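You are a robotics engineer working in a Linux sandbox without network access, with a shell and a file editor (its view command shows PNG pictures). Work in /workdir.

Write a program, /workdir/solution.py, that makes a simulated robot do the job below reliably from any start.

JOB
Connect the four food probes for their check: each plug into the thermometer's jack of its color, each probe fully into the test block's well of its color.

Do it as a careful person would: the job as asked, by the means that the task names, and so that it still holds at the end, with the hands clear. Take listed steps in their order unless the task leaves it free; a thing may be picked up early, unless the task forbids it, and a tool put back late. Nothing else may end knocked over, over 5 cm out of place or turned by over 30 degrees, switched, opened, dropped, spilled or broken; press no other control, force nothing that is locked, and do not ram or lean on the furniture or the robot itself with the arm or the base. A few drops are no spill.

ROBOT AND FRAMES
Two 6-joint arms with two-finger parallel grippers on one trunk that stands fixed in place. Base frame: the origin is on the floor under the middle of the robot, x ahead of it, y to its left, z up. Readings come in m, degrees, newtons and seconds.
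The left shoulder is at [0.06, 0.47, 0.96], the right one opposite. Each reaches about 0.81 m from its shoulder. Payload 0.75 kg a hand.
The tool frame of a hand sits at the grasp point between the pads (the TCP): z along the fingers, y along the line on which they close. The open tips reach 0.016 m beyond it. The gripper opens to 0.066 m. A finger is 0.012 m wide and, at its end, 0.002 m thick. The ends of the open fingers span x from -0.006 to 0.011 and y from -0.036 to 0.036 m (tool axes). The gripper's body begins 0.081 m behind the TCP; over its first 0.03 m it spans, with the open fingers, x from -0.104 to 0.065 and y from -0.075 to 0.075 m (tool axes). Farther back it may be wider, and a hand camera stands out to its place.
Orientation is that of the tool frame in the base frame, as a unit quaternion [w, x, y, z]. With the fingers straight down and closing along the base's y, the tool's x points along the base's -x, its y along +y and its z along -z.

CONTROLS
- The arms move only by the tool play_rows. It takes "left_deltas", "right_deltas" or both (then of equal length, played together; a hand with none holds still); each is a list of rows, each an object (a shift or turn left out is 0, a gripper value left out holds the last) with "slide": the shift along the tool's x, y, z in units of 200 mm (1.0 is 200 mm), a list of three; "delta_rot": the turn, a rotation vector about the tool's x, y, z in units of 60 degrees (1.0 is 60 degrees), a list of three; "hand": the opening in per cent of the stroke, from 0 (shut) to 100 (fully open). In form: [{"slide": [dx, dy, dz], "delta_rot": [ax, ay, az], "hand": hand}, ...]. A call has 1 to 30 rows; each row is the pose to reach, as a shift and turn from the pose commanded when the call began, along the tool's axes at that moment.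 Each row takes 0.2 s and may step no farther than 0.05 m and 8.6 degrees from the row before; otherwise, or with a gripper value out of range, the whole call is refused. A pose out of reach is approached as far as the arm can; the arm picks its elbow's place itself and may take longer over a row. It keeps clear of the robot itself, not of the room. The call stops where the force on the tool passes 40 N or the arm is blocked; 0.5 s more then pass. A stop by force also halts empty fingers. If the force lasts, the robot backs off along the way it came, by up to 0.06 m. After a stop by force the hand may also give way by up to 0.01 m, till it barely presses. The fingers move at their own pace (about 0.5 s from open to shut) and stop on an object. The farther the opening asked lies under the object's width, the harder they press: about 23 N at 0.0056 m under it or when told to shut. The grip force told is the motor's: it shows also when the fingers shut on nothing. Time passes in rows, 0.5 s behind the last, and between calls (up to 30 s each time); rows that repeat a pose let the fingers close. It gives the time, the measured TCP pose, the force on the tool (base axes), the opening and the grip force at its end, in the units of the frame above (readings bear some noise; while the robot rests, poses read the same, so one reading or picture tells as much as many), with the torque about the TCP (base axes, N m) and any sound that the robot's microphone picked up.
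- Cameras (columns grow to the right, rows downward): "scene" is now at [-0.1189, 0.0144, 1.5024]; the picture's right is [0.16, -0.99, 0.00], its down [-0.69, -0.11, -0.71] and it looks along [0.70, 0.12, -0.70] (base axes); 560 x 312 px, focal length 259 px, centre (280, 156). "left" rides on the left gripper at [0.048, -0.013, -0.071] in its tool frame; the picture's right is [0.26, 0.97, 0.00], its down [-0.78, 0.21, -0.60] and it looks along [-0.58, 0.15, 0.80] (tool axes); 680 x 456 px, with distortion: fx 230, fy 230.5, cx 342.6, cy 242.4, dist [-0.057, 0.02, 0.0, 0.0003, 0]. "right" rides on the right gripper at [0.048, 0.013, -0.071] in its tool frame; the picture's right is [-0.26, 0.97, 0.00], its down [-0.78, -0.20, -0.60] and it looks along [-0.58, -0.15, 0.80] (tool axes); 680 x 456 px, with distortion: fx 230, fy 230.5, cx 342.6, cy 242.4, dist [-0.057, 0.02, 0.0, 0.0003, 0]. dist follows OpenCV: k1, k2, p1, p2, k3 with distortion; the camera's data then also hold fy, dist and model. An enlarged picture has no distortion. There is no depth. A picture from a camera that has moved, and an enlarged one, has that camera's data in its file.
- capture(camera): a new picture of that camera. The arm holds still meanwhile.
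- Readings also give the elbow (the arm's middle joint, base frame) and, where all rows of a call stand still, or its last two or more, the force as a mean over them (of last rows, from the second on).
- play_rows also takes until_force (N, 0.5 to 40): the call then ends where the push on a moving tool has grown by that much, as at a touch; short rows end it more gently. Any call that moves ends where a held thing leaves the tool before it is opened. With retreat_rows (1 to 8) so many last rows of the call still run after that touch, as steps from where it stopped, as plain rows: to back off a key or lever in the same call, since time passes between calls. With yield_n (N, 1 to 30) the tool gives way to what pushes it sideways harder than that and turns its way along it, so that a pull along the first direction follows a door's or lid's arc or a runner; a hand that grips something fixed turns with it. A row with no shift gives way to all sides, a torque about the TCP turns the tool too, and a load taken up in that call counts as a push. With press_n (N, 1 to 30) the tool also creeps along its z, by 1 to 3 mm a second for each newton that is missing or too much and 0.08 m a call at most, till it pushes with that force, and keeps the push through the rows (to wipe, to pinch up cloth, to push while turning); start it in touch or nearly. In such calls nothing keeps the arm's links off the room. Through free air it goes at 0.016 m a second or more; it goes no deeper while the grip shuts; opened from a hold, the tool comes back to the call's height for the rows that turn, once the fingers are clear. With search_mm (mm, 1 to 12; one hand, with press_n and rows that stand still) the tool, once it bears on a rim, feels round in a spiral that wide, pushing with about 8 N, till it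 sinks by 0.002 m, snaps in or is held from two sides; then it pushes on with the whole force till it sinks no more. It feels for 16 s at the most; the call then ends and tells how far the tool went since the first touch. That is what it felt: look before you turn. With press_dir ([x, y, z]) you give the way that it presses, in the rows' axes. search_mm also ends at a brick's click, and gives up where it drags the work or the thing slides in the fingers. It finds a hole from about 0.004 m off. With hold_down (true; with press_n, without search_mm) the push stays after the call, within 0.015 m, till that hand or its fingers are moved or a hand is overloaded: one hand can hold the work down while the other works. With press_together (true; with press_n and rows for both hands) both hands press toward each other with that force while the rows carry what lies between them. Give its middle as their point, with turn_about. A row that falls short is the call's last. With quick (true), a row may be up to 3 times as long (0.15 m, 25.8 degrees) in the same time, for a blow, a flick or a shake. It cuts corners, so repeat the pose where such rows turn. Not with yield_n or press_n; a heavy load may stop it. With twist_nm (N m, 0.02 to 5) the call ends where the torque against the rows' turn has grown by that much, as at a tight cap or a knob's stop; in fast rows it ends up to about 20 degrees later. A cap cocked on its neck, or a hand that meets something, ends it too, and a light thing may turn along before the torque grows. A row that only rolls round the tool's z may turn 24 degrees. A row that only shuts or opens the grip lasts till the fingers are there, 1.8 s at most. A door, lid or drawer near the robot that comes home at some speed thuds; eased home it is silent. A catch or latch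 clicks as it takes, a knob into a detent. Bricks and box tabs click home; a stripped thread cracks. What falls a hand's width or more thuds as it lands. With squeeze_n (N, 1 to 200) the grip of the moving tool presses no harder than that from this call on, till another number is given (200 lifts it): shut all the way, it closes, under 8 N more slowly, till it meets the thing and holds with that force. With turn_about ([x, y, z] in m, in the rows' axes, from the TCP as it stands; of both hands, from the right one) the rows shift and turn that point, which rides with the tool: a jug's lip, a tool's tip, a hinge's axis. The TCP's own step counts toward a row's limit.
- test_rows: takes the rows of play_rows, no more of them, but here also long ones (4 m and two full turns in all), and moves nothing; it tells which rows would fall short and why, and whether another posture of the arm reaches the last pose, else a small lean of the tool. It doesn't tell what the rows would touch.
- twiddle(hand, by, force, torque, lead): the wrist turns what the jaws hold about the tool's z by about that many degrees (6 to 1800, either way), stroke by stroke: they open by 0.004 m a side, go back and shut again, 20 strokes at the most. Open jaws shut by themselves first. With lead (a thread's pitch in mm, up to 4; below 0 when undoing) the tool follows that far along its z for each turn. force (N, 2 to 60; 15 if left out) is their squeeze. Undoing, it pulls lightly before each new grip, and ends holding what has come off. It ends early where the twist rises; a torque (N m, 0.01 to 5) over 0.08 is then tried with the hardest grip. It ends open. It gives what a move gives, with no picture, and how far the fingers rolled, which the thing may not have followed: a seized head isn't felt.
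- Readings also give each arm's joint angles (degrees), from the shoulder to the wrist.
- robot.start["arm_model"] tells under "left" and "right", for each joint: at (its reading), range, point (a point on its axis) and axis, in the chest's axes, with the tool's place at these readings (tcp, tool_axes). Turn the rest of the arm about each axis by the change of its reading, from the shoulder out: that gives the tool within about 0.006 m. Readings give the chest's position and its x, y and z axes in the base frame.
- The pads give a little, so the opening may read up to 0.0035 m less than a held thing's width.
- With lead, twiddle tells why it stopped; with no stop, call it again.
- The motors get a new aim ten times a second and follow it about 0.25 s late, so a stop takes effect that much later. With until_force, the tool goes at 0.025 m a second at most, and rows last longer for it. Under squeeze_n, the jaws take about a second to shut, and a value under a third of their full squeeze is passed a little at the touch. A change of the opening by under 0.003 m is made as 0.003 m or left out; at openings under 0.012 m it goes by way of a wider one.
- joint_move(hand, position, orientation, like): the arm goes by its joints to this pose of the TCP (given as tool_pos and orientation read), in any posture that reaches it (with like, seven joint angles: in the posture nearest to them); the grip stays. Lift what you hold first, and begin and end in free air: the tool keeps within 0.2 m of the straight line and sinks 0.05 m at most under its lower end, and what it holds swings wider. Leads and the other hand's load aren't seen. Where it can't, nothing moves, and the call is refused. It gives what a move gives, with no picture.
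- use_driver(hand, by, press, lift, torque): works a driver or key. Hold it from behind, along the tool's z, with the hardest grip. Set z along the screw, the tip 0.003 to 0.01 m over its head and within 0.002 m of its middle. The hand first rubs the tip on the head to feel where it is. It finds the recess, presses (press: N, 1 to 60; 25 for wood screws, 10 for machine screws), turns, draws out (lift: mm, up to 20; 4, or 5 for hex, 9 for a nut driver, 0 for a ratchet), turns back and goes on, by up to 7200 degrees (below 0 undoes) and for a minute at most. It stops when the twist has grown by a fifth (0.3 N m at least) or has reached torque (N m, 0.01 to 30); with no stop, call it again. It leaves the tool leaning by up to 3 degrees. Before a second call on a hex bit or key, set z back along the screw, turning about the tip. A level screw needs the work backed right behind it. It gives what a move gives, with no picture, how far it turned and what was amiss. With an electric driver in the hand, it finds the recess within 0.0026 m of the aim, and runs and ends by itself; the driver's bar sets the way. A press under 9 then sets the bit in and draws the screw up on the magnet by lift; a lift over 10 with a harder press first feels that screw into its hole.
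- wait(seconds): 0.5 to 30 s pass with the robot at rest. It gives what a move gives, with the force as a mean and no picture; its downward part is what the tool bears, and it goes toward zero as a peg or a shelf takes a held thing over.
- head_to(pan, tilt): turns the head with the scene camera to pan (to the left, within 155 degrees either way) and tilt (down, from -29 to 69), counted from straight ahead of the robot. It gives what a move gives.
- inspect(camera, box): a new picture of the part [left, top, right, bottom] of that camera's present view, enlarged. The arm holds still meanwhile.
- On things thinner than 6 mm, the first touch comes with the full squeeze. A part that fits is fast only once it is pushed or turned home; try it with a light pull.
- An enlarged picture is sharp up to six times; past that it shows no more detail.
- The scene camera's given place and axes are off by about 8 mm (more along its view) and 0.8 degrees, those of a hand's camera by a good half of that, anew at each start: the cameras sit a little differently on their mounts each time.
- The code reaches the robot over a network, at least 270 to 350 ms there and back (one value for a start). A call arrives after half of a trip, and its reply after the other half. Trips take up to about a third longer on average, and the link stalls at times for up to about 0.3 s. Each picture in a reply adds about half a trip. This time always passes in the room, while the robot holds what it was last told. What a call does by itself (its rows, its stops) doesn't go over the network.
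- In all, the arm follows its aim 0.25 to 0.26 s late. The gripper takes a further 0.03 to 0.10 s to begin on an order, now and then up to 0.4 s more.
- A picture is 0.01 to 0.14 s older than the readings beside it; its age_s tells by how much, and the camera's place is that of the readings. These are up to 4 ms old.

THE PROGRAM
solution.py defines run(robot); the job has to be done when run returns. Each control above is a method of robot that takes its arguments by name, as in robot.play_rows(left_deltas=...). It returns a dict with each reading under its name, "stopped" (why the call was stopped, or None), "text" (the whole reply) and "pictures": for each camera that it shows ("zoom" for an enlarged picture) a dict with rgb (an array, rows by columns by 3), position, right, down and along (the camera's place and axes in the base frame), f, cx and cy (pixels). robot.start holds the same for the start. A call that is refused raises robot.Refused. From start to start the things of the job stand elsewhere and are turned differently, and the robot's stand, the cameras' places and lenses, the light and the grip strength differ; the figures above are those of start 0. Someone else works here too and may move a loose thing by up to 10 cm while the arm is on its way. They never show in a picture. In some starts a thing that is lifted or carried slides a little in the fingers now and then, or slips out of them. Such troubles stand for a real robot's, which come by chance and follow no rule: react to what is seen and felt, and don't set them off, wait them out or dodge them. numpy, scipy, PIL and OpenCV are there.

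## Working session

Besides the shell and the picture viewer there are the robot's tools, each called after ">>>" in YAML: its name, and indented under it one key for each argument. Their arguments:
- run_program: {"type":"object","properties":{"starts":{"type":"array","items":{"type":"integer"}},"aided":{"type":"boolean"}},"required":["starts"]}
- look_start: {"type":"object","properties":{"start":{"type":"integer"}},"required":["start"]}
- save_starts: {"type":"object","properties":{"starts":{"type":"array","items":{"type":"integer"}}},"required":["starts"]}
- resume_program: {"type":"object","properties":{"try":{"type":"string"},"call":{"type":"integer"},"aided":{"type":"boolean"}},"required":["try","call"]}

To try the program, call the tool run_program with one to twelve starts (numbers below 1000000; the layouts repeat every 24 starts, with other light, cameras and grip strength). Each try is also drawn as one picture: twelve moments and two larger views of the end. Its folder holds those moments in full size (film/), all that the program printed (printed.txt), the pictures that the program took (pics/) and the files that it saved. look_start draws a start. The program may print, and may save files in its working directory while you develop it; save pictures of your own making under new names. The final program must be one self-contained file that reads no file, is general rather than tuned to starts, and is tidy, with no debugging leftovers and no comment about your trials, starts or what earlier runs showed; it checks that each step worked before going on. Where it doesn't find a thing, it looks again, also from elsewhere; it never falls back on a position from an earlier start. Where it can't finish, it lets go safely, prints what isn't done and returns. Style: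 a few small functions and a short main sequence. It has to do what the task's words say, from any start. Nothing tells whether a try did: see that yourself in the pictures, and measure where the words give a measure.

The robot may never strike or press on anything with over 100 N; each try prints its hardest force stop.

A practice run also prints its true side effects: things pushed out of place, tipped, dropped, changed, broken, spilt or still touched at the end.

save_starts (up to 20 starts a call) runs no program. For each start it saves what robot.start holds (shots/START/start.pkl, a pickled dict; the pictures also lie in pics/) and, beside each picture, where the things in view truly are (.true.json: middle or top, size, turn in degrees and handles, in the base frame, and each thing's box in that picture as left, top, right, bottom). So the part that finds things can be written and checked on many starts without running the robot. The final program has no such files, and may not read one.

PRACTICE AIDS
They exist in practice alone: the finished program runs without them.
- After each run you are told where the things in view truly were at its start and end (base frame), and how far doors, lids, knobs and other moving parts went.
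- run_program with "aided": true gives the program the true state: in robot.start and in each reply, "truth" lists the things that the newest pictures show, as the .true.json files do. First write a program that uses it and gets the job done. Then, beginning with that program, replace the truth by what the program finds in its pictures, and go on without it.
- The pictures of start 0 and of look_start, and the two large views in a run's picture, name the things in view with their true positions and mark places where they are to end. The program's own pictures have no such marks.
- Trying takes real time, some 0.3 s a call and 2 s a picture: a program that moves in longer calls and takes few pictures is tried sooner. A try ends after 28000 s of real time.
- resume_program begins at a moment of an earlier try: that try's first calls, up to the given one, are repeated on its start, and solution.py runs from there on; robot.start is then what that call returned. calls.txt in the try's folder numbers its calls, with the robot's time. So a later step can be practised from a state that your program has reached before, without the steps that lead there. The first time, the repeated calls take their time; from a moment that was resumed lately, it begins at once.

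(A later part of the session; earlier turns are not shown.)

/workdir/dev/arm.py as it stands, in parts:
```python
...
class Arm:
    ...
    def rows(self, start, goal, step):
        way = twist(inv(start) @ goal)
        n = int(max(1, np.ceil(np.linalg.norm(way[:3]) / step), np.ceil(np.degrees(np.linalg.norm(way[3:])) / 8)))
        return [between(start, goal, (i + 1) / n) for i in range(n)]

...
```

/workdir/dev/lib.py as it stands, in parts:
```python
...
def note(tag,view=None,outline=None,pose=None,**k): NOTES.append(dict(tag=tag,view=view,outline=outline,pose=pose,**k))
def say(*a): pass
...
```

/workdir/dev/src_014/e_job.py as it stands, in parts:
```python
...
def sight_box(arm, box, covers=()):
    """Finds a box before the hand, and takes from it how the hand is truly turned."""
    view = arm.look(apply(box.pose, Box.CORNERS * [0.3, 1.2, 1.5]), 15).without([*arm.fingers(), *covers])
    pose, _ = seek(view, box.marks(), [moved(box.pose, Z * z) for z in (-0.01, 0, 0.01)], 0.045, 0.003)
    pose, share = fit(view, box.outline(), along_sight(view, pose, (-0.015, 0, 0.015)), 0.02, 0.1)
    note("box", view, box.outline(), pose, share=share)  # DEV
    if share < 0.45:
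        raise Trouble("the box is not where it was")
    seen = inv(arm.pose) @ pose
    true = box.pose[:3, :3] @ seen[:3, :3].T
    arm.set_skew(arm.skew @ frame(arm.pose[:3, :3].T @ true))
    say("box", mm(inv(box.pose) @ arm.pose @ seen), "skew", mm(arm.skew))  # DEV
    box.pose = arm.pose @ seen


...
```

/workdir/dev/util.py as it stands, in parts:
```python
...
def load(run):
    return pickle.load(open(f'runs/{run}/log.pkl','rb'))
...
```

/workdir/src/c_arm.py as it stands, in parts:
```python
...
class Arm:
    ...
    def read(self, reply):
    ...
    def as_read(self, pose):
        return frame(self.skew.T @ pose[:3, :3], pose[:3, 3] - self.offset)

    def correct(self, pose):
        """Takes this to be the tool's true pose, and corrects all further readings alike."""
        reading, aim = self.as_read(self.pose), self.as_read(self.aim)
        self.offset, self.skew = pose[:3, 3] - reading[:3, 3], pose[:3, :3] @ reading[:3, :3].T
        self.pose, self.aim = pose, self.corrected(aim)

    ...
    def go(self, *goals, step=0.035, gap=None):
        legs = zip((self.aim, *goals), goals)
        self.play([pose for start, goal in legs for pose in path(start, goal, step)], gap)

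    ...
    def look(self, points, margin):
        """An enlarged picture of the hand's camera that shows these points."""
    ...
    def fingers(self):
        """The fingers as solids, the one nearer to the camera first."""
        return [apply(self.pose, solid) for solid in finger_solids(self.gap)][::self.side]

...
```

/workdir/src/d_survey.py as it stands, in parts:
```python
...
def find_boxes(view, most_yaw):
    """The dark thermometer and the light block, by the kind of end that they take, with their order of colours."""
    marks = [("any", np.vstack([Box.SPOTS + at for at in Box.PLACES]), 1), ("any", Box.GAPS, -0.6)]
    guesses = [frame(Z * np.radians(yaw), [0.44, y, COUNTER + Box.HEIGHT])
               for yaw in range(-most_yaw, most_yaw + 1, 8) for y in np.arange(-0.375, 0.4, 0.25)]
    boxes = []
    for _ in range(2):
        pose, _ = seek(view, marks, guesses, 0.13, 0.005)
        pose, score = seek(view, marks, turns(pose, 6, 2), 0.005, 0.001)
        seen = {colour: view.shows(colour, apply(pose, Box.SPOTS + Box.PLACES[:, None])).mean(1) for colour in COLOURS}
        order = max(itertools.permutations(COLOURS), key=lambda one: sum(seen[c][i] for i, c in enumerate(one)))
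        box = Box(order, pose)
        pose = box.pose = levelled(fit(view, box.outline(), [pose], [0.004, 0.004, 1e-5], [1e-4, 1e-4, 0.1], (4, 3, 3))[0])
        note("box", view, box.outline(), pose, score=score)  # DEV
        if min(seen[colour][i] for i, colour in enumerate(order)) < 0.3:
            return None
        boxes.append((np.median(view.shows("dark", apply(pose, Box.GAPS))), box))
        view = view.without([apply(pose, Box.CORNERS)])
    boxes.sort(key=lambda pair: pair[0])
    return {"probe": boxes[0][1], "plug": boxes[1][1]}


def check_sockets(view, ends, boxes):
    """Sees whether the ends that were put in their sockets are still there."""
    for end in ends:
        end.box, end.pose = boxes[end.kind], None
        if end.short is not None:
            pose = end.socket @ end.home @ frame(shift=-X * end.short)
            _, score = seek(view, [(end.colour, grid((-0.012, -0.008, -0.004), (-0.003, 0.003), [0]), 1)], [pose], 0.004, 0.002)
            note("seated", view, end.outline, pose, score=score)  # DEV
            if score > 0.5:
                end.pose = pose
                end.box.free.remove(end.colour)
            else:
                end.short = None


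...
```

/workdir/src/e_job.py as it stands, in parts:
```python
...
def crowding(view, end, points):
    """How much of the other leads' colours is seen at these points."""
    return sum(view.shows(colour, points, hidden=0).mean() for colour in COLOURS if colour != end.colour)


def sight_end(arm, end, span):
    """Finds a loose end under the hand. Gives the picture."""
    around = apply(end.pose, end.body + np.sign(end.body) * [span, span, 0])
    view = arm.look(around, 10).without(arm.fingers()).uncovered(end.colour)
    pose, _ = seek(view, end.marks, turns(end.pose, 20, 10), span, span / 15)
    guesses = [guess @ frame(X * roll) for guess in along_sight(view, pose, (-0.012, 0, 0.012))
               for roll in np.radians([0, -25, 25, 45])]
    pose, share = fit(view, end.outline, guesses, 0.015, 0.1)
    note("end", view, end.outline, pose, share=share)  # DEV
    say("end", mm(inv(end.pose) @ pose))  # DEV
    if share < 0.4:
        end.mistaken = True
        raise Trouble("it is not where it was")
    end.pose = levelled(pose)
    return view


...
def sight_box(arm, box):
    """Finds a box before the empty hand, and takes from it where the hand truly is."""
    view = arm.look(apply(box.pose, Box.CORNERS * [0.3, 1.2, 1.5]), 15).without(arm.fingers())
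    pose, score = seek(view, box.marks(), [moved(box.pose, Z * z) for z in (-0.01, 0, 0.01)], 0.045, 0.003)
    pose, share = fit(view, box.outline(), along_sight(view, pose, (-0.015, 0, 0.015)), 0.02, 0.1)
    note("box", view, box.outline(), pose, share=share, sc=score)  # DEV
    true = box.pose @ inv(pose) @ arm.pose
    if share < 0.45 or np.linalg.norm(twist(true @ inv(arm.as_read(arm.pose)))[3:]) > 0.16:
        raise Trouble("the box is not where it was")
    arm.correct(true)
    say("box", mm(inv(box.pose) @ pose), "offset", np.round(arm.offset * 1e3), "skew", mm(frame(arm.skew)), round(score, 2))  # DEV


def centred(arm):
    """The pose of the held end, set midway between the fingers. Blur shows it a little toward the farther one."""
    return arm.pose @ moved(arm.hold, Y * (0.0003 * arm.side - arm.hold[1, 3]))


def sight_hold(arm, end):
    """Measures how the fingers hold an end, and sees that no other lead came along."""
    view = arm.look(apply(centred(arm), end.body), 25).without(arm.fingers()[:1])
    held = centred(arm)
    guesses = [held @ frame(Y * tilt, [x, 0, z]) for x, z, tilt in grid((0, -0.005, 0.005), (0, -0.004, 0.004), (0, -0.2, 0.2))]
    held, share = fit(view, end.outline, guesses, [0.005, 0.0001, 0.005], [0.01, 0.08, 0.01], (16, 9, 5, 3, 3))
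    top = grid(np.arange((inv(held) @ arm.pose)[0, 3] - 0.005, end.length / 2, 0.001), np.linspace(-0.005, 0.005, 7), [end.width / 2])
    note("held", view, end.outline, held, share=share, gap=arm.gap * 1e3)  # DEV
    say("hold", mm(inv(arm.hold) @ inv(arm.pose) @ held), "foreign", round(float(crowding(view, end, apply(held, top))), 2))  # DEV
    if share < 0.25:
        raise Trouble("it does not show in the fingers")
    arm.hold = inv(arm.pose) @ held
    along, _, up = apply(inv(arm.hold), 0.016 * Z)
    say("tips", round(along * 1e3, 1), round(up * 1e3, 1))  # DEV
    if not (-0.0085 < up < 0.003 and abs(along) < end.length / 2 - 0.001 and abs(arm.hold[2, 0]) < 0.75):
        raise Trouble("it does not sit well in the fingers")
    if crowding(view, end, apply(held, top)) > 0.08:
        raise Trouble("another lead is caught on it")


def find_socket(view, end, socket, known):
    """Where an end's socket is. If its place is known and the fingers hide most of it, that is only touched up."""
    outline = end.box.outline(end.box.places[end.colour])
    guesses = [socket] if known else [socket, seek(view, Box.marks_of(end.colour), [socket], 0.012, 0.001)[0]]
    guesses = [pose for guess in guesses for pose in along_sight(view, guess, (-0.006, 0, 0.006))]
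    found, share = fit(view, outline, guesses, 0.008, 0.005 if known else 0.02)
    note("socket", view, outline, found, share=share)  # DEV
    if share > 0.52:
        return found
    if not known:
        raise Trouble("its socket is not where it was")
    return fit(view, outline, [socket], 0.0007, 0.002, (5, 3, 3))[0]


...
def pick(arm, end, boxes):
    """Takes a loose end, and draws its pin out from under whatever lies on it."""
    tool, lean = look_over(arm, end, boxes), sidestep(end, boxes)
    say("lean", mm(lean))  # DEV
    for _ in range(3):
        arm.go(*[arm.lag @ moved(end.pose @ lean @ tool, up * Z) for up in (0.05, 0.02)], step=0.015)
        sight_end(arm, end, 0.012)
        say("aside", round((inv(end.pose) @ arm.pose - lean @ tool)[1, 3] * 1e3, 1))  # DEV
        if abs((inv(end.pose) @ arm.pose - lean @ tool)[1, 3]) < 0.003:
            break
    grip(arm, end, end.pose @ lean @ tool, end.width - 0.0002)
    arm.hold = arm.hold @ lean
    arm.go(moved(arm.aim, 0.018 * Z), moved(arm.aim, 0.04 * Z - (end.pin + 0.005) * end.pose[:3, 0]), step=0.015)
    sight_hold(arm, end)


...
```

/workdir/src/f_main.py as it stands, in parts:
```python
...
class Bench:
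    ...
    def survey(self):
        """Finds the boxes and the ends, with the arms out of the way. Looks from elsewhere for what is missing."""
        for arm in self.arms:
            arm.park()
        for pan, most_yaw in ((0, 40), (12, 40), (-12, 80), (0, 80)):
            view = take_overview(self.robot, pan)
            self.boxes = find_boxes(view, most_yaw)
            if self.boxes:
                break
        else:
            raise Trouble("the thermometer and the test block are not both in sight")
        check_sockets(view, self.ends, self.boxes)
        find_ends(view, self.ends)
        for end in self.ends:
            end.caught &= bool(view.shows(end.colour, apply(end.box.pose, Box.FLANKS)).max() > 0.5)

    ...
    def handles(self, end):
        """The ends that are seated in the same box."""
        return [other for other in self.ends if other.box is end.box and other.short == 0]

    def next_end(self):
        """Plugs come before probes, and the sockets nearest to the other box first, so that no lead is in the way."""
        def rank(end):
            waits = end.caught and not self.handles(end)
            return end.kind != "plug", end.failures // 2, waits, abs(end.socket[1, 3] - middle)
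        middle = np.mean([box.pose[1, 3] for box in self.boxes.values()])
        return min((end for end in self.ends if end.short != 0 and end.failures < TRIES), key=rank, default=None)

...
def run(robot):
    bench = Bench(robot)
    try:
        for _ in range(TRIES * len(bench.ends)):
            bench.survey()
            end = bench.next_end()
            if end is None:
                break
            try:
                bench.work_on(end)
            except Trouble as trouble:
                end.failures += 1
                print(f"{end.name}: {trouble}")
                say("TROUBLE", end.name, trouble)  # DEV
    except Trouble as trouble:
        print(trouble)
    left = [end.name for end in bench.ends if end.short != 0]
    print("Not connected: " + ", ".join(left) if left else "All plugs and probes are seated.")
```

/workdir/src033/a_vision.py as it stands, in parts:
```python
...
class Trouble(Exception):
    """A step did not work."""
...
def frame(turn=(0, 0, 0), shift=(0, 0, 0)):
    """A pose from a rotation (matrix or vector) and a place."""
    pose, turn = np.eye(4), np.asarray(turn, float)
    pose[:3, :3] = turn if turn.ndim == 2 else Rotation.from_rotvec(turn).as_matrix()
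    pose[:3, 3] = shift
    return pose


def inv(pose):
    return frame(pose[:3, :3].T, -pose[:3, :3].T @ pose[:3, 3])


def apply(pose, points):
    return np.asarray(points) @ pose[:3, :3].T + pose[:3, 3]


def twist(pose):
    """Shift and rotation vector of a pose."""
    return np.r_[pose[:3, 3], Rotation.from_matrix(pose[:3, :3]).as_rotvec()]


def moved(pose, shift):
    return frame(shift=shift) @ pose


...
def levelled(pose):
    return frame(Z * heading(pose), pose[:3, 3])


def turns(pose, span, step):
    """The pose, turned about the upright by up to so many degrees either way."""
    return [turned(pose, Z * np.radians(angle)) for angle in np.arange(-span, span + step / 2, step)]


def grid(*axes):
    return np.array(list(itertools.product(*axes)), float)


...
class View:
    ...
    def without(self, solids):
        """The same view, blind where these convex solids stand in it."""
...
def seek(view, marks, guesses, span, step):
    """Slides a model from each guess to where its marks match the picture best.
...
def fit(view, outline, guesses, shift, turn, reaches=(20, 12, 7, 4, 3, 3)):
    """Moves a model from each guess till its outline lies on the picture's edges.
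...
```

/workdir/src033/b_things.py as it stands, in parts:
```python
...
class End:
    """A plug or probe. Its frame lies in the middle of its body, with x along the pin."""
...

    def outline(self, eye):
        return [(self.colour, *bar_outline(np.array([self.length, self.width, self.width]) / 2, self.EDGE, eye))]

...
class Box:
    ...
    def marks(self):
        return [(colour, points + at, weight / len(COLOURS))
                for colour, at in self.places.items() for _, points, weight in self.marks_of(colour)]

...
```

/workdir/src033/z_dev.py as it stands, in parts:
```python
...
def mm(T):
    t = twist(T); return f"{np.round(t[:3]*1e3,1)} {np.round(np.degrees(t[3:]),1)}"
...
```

View /workdir/pics/a.png

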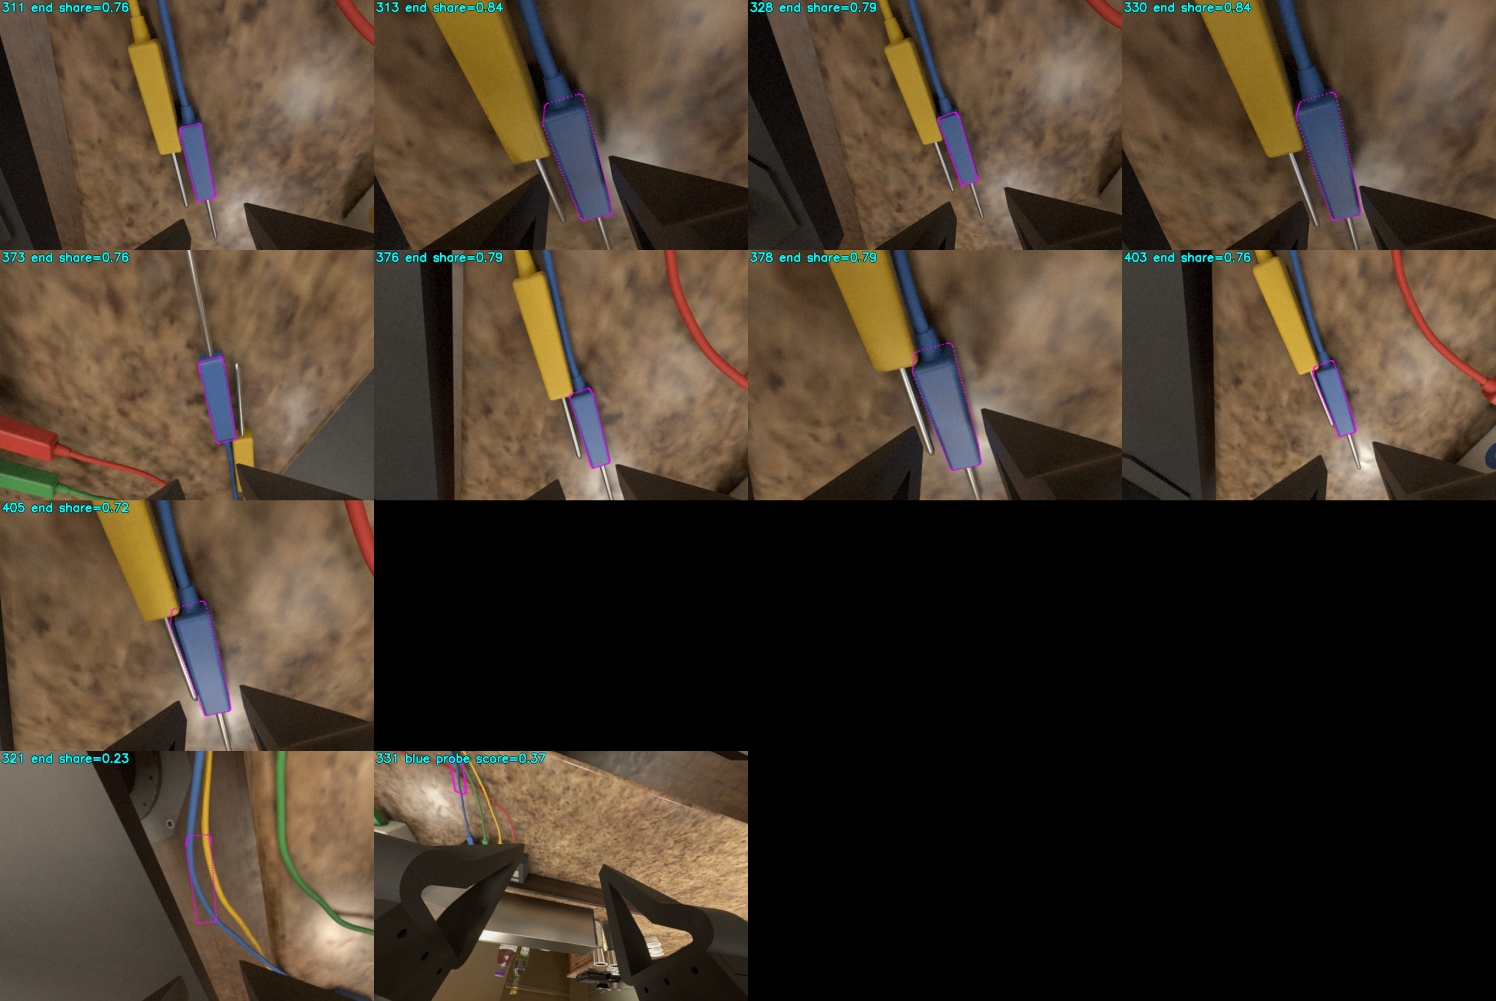

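```bash
cd /workdir && python3 - <<'E'
def sub(f, a, b, n=1):
    s = open(f).read()
    assert s.count(a) == n, (f, a, s.count(a))
    open(f, 'w').write(s.replace(a, b))
f = 'src/e_job.py'
sub(f, '''    for _ in range(3):
        arm.go(*[arm.lag @ moved(end.pose @ lean @ tool, up * Z) for up in (0.05, 0.02)], step=0.015)
        sight_end(arm, end, 0.012)
''', '''    lag = arm.lag
    for _ in range(3):
        arm.go(*[lag @ moved(end.pose @ lean @ tool, up * Z) for up in (0.05, 0.02)], step=0.015)
        sight_end(arm, end, 0.012)
        lag = (lag + arm.lag) / 2
''')
f = 'src/b_things.py'
sub(f, '''    def outline(self, eye):
        return [(self.colour, *bar_outline''', '''    def hinders(self, other):
        """Whether this end's pin lies where the fingers would close on another end."""
        if self is other or self.short is not None or self.pose is None or other.pose is None:
            return False
        pin = apply(inv(other.pose) @ self.pose, np.linspace(X * self.length / 2, self.tip, 10))
        return bool(np.all(np.abs(pin + 0.005 * X)[:, :2] < (0.008, 0.018), 1).any())

    def outline(self, eye):
        return [(self.colour, *bar_outline''')
f = 'src/f_main.py'
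sub(f, '''            waits = end.caught and not self.handles(end)
''', '''            waits = end.caught and not self.handles(end) or any(other.hinders(end) for other in self.ends)
''')
sub(f, "Box.FLANKS)).max() > 0.5)", "Box.FLANKS)).max() > 0.6)")
E
cat > t40.py <<'E'
exec(open('dev/lib.py').read())
import collections
cnt=collections.Counter()
for run in sorted(glob.glob('/workdir/runs/03[2346]_*')):
    run=run.split('/')[-1]; L,N,S=load(run)
    poses={}; cur=None; rows=[]
    for n in N:
        t=n.get('text','')
        if n['tag']=='box' and 'score' in n: poses={}
        if n['tag'].split()[-1] in('plug','probe') and n['score']>0.68: poses[n['tag']]=n['pose']
        if t.startswith('plan') and 'at' in t.split():
            name=' '.join(t.split()[1:3]); ends={}
            for k,p in poses.items():
                e=End(k.split()[1],k.split()[0]); e.pose=p; ends[k]=e
            cur=dict(run=run,call=n['call'],name=name,h=[k for k,e in ends.items() if name in ends and e.hinders(ends[name])],res=''); rows.append(cur)
        if t.startswith('TROUBLE') and cur: cur['res']+=' '.join(t.split()[3:9])
    for r in rows:
        cnt[(bool(r['h']),bool(r['res']))]+=1
        if r['h'] or ('alone' in r['res'] or 'get it' in r['res']): print(r)
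print(cnt)
E
python3 t40.py
```

```text
{'run': '032_start80', 'call': 341, 'name': 'blue probe', 'h': ['yellow probe'], 'res': ''}
{'run': '033_start104', 'call': 334, 'name': 'blue probe', 'h': ['yellow probe'], 'res': 'it did not snap home'}
{'run': '034_start114', 'call': 308, 'name': 'blue probe', 'h': ['yellow probe'], 'res': 'the fingers did not get it'}
{'run': '034_start114', 'call': 337, 'name': 'blue probe', 'h': ['yellow probe'], 'res': 'the fingers did not get it'}
{'run': '036_start104', 'call': 368, 'name': 'blue probe', 'h': ['yellow probe'], 'res': 'the fingers did not get it'}
{'run': '036_start104', 'call': 398, 'name': 'blue probe', 'h': ['yellow probe'], 'res': 'the fingers did not get it'}
{'run': '036_start129', 'call': 306, 'name': 'blue probe', 'h': ['yellow probe'], 'res': "something lies in the fingers' way"}
{'run': '036_start129', 'call': 323, 'name': 'blue probe', 'h': ['yellow probe'], 'res': "something lies in the fingers' way"}
Counter({(False, False): 167, (False, True): 25, (True, True): 7, (True, False): 1})
```

```bash
cd /workdir && cat > release.sh <<'E'
#!/bin/bash
cd /workdir; cat src/[a-y]_*.py | grep -v '# DEV$' > ${1:-solution.py}; python3 -c "import ast;ast.parse(open('${1:-solution.py}').read())"
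E
chmod +x release.sh; ./release.sh /tmp/rel.py; wc /tmp/rel.py; awk 'length>120{print FILENAME":"NR": "length": "$0}' /tmp/rel.py; python3 -m pyflakes /tmp/rel.py 2>&1 | head; python3 - <<'E'
import ast,re,collections
s=open('/tmp/rel.py').read(); t=ast.parse(s)
names=collections.Counter(re.findall(r'[A-Za-z_]\w*',s))
for n in ast.walk(t):
    if isinstance(n,(ast.FunctionDef,ast.ClassDef)):
        if names[n.name]<2: print('unused def',n.name)
        if isinstance(n,ast.FunctionDef):
            if n.end_lineno-n.lineno>19: print('long',n.name,n.end_lineno-n.lineno)
            st={x.id for x in ast.walk(n) if isinstance(x,ast.Name) and isinstance(x.ctx,ast.Store)}|{a.arg for a in n.args.args}
            ld={x.id for x in ast.walk(n) if isinstance(x,ast.Name) and isinstance(x.ctx,ast.Load)}
            u=st-ld-{'_','self'}
            if u: print('unused in',n.name,u)
    if isinstance(n,ast.Attribute) and isinstance(n.ctx,ast.Store) and names[n.attr]<2: print('attr',n.attr)
    if isinstance(n,ast.Name) and isinstance(n.ctx,ast.Store) and n.id.isupper() and names[n.id]<2: print('const',n.id)
E
```

```text
 1165  6918 53427 /tmp/rel.py
/tmp/rel.py:629: 123:         pose = box.pose = levelled(fit(view, box.outline(), [pose], [0.004, 0.004, 1e-5], [1e-4, 1e-4, 0.1], (4, 3, 3))[0])
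/tmp/rel.py:644: 128:             _, score = seek(view, [(end.colour, grid((-0.012, -0.008, -0.004), (-0.003, 0.003), [0]), 1)], [pose], 0.004, 0.002)
/tmp/rel.py:787: 128:     guesses = [held @ frame(Y * tilt, [x, 0, z]) for x, z, tilt in grid((0, -0.005, 0.005), (0, -0.004, 0.004), (0, -0.2, 0.2))]
/tmp/rel.py:789: 134:     top = grid(np.arange((inv(held) @ arm.pose)[0, 3] - 0.005, end.length / 2, 0.001), np.linspace(-0.005, 0.005, 7), [end.width / 2])
/tmp/rel.py:1020: 121:     """Holds the front of a box a little off the counter by an end that is seated in it, then presses that home again."""
python3.13: No module named pyflakes
unused in find_boxes {'score'}
unused in sight_box {'score'}
long play 21
```

```bash
cd /workdir && python3 - <<'E'
exec(open('dev/lib.py').read())
import re
o=[]
for run in sorted(glob.glob('/workdir/runs/03[2346]_*')+glob.glob('/workdir/runs/02[4-7]_*')):
    run=run.split('/')[-1]
    try: L,N,S=load(run)
    except Exception: continue
    for n in N:
        t=n.get('text','')
        if t.startswith('box') and 'offset' in t:
            o.append(np.linalg.norm([float(x) for x in re.findall(r'-?\d+\.?\d*',t.split('offset')[1])[:3]]))
print(len(o),np.percentile(o,[50,90,99,100]))
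E
python3 - <<'E'
def sub(f, a, b, n=1):
    s = open(f).read()
    assert s.count(a) == n, (f, a, s.count(a))
    open(f, 'w').write(s.replace(a, b))
f = '/workdir/src/d_survey.py'
sub(f, "pose, score = seek(view, marks, turns(pose, 6, 2), 0.005, 0.001)", "pose, _ = seek(view, marks, turns(pose, 6, 2), 0.005, 0.001)")
sub(f, '''        pose = box.pose = levelled(fit(view, box.outline(), [pose], [0.004, 0.004, 1e-5], [1e-4, 1e-4, 0.1], (4, 3, 3))[0])
        note("box", view, box.outline(), pose, score=score)  # DEV
''', '''        pose, _ = fit(view, box.outline(), [pose], [0.004, 0.004, 1e-5], [1e-4, 1e-4, 0.1], (4, 3, 3))
        pose = box.pose = levelled(pose)
        note("box", view, box.outline(), pose, score=_)  # DEV
''')
sub(f, '''    for end in ends:
        end.box, end.pose = boxes[end.kind], None
''', '''    middle = grid((-0.012, -0.008, -0.004), (-0.003, 0.003), [0])
    for end in ends:
        end.box, end.pose = boxes[end.kind], None
''')
sub(f, "[(end.colour, grid((-0.012, -0.008, -0.004), (-0.003, 0.003), [0]), 1)]", "[(end.colour, middle, 1)]")
f = '/workdir/src/e_job.py'
sub(f, "pose, score = seek(view, box.marks()", "pose, _ = seek(view, box.marks()")
sub(f, ", share=share, sc=score)", ", share=share)")
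sub(f, ", round(score, 2))  # DEV", ")  # DEV")
s = open(f).read()
a = s.index('def sight_hold(arm, end):'); b = s.index("def find_socket(")
s = s[:a] + '''def sight_hold(arm, end):
    """Measures how the fingers hold an end, and sees that no other lead came along."""
    view = arm.look(apply(centred(arm), end.body), 25).without(arm.fingers()[:1])
    slips = grid((0, -0.005, 0.005), (0, -0.004, 0.004), (0, -0.2, 0.2))
    guesses = [centred(arm) @ frame(Y * tilt, [x, 0, z]) for x, z, tilt in slips]
    held, share = fit(view, end.outline, guesses, [0.005, 0.0001, 0.005], [0.01, 0.08, 0.01], (16, 9, 5, 3, 3))
    note("held", view, end.outline, held, share=share, gap=arm.gap * 1e3)  # DEV
    say("hold", mm(inv(arm.hold) @ inv(arm.pose) @ held))  # DEV
    if share < 0.25:
        raise Trouble("it does not show in the fingers")
    arm.hold = inv(arm.pose) @ held
    along, _, up = apply(inv(arm.hold), 0.016 * Z)
    say("tips", round(along * 1e3, 1), round(up * 1e3, 1))  # DEV
    if not (-0.0085 < up < 0.003 and abs(along) < end.length / 2 - 0.001 and abs(arm.hold[2, 0]) < 0.75):
        raise Trouble("it does not sit well in the fingers")
    top = grid(np.arange(inv(arm.hold)[0, 3] - 0.005, end.length / 2, 0.001), np.linspace(-0.005, 0.005, 7), [0])
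    if crowding(view, end, apply(held, top + Z * end.width / 2)) > 0.08:
        raise Trouble("another lead is caught on it")


''' + s[b:]
open(f, 'w').write(s)
sub(f, '"""Holds the front of a box a little off the counter by an end that is seated in it, then presses that home again."""',
       '"""Holds the front of a box just off the counter by an end that is seated in it, then presses that home again."""')
E
```

```text
417 [15.5885 22.4762 31.5535 35.3977]
```

```bash
cd /workdir && python3 - <<'E'
def sub(f, a, b, n=1):
    s = open(f).read()
    assert s.count(a) == n, (f, a, s.count(a))
    open(f, 'w').write(s.replace(a, b))
f = 'src/e_job.py'
sub(f, '''    true = box.pose @ inv(pose) @ arm.pose
    if share < 0.45 or np.linalg.norm(twist(true @ inv(arm.as_read(arm.pose)))[3:]) > 0.16:
        raise''', '''    true, reading = box.pose @ inv(pose) @ arm.pose, arm.as_read(arm.pose)
    if share < 0.45 or np.linalg.norm(twist(true @ inv(reading))[3:]) > 0.16:
        arm.correct(reading)
        raise''')
f = 'src/f_main.py'
sub(f, "except Trouble as trouble:", "except (Trouble, robot.Refused) as trouble:", 2)
sub(f, '''        """Plugs come before probes, and the sockets nearest to the other box first, so that no lead is in the way."""
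''', '''        """Plugs come before probes, and sockets nearer to the other box first, so that no lead is in the way.

        An end waits for the others if it keeps failing, needs a handle on its box or has a pin lying beside it.
        """
''')
E
./build.sh; ./release.sh /tmp/rel.py; awk 'length>120{print NR": "length}' /tmp/rel.py; sed -n '/^# The job/,$p' /tmp/rel.py
```

```text
# The job

TRIES = 6


class Bench:
    """The arms, and what is known of the boxes and the ends."""

    def __init__(self, robot):
        self.robot, self.arms = robot, [Arm(robot, name) for name in ("left", "right")]
        self.arms[0].partner, self.arms[1].partner = self.arms[::-1]
        self.ends = [End(kind, colour) for kind in End.SIZES for colour in COLOURS]
        self.boxes, self.rests = {}, dict.fromkeys(End.SIZES, np.inf)

    def survey(self):
        """Finds the boxes and the ends, with the arms out of the way. Looks from elsewhere for what is missing."""
        for arm in self.arms:
            arm.park()
        for pan, most_yaw in ((0, 40), (12, 40), (-12, 80), (0, 80)):
            view = take_overview(self.robot, pan)
            self.boxes = find_boxes(view, most_yaw)
            if self.boxes:
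                break
        else:
            raise Trouble("the thermometer and the test block are not both in sight")
        check_sockets(view, self.ends, self.boxes)
        find_ends(view, self.ends)
        for end in self.ends:
            end.caught &= bool(view.shows(end.colour, apply(end.box.pose, Box.FLANKS)).max() > 0.6)

    def search(self, end):
        """Looks down on the counter from each hand, for an end that the head does not see."""
        end.pose, end.mistaken = None, False
        for arm in self.arms:
            spot = np.array([end.socket[0, 3] - 0.16, 0.25 * arm.side, 1.15])
            arm.travel(frame(-Y * np.radians(10), spot) @ frame(DOWN), gap=OPEN)
            view = arm.look(spot + grid((-0.1, 0.2), (-0.4, 0.4), [COUNTER - spot[2]]), 0)
            find_ends(view, self.ends)
            arm.park()
            if end.pose is not None:
                return
        raise Trouble("it is not in sight")

    def handles(self, end):
        """The ends that are seated in the same box."""
        return [other for other in self.ends if other.box is end.box and other.short == 0]

    def next_end(self):
        """Plugs come before probes, and sockets nearer to the other box first, so that no lead is in the way.

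        An end waits for the others if it keeps failing, needs a handle on its box or has a pin lying beside it.
        """
        def rank(end):
            waits = end.caught and not self.handles(end) or any(other.hinders(end) for other in self.ends)
            return end.kind != "plug", end.failures // 2, waits, abs(end.socket[1, 3] - middle)
        middle = np.mean([box.pose[1, 3] for box in self.boxes.values()])
        return min((end for end in self.ends if end.short != 0 and end.failures < TRIES), key=rank, default=None)

    def work_on(self, end):
        """Does the next step for an end: backs its box up with the nearer hand, or connects it."""
        if end.short is None and end.box.pose[0, 3] < self.rests[end.kind] - 0.012:
            arm = min(self.arms, key=lambda arm: np.linalg.norm(arm.shoulder - end.box.pose[:3, 3]))
            self.rests[end.kind] = back_up(arm, end.box)
            return
        if end.pose is None or end.mistaken:
            self.search(end)
        arm = min(self.arms, key=lambda arm: best_pitch(arm, end)[1])
        handles = self.handles(end) if end.caught else []
        handle = min(handles, key=lambda other: other.pose[1, 3] * arm.side, default=None)
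        try:
            connect(arm, end, self.boxes.values(), handle)
        finally:
            let_go(arm, end)


def run(robot):
    bench = Bench(robot)
    try:
        for _ in range(TRIES * len(bench.ends)):
            bench.survey()
            end = bench.next_end()
            if end is None:
                break
            try:
                bench.work_on(end)
            except (Trouble, robot.Refused) as trouble:
                end.failures += 1
                print(f"{end.name}: {trouble}")
    except (Trouble, robot.Refused) as trouble:
        print(trouble)
    left = [end.name for end in bench.ends if end.short != 0]
    print("Not connected: " + ", ".join(left) if left else "All plugs and probes are seated.")
```

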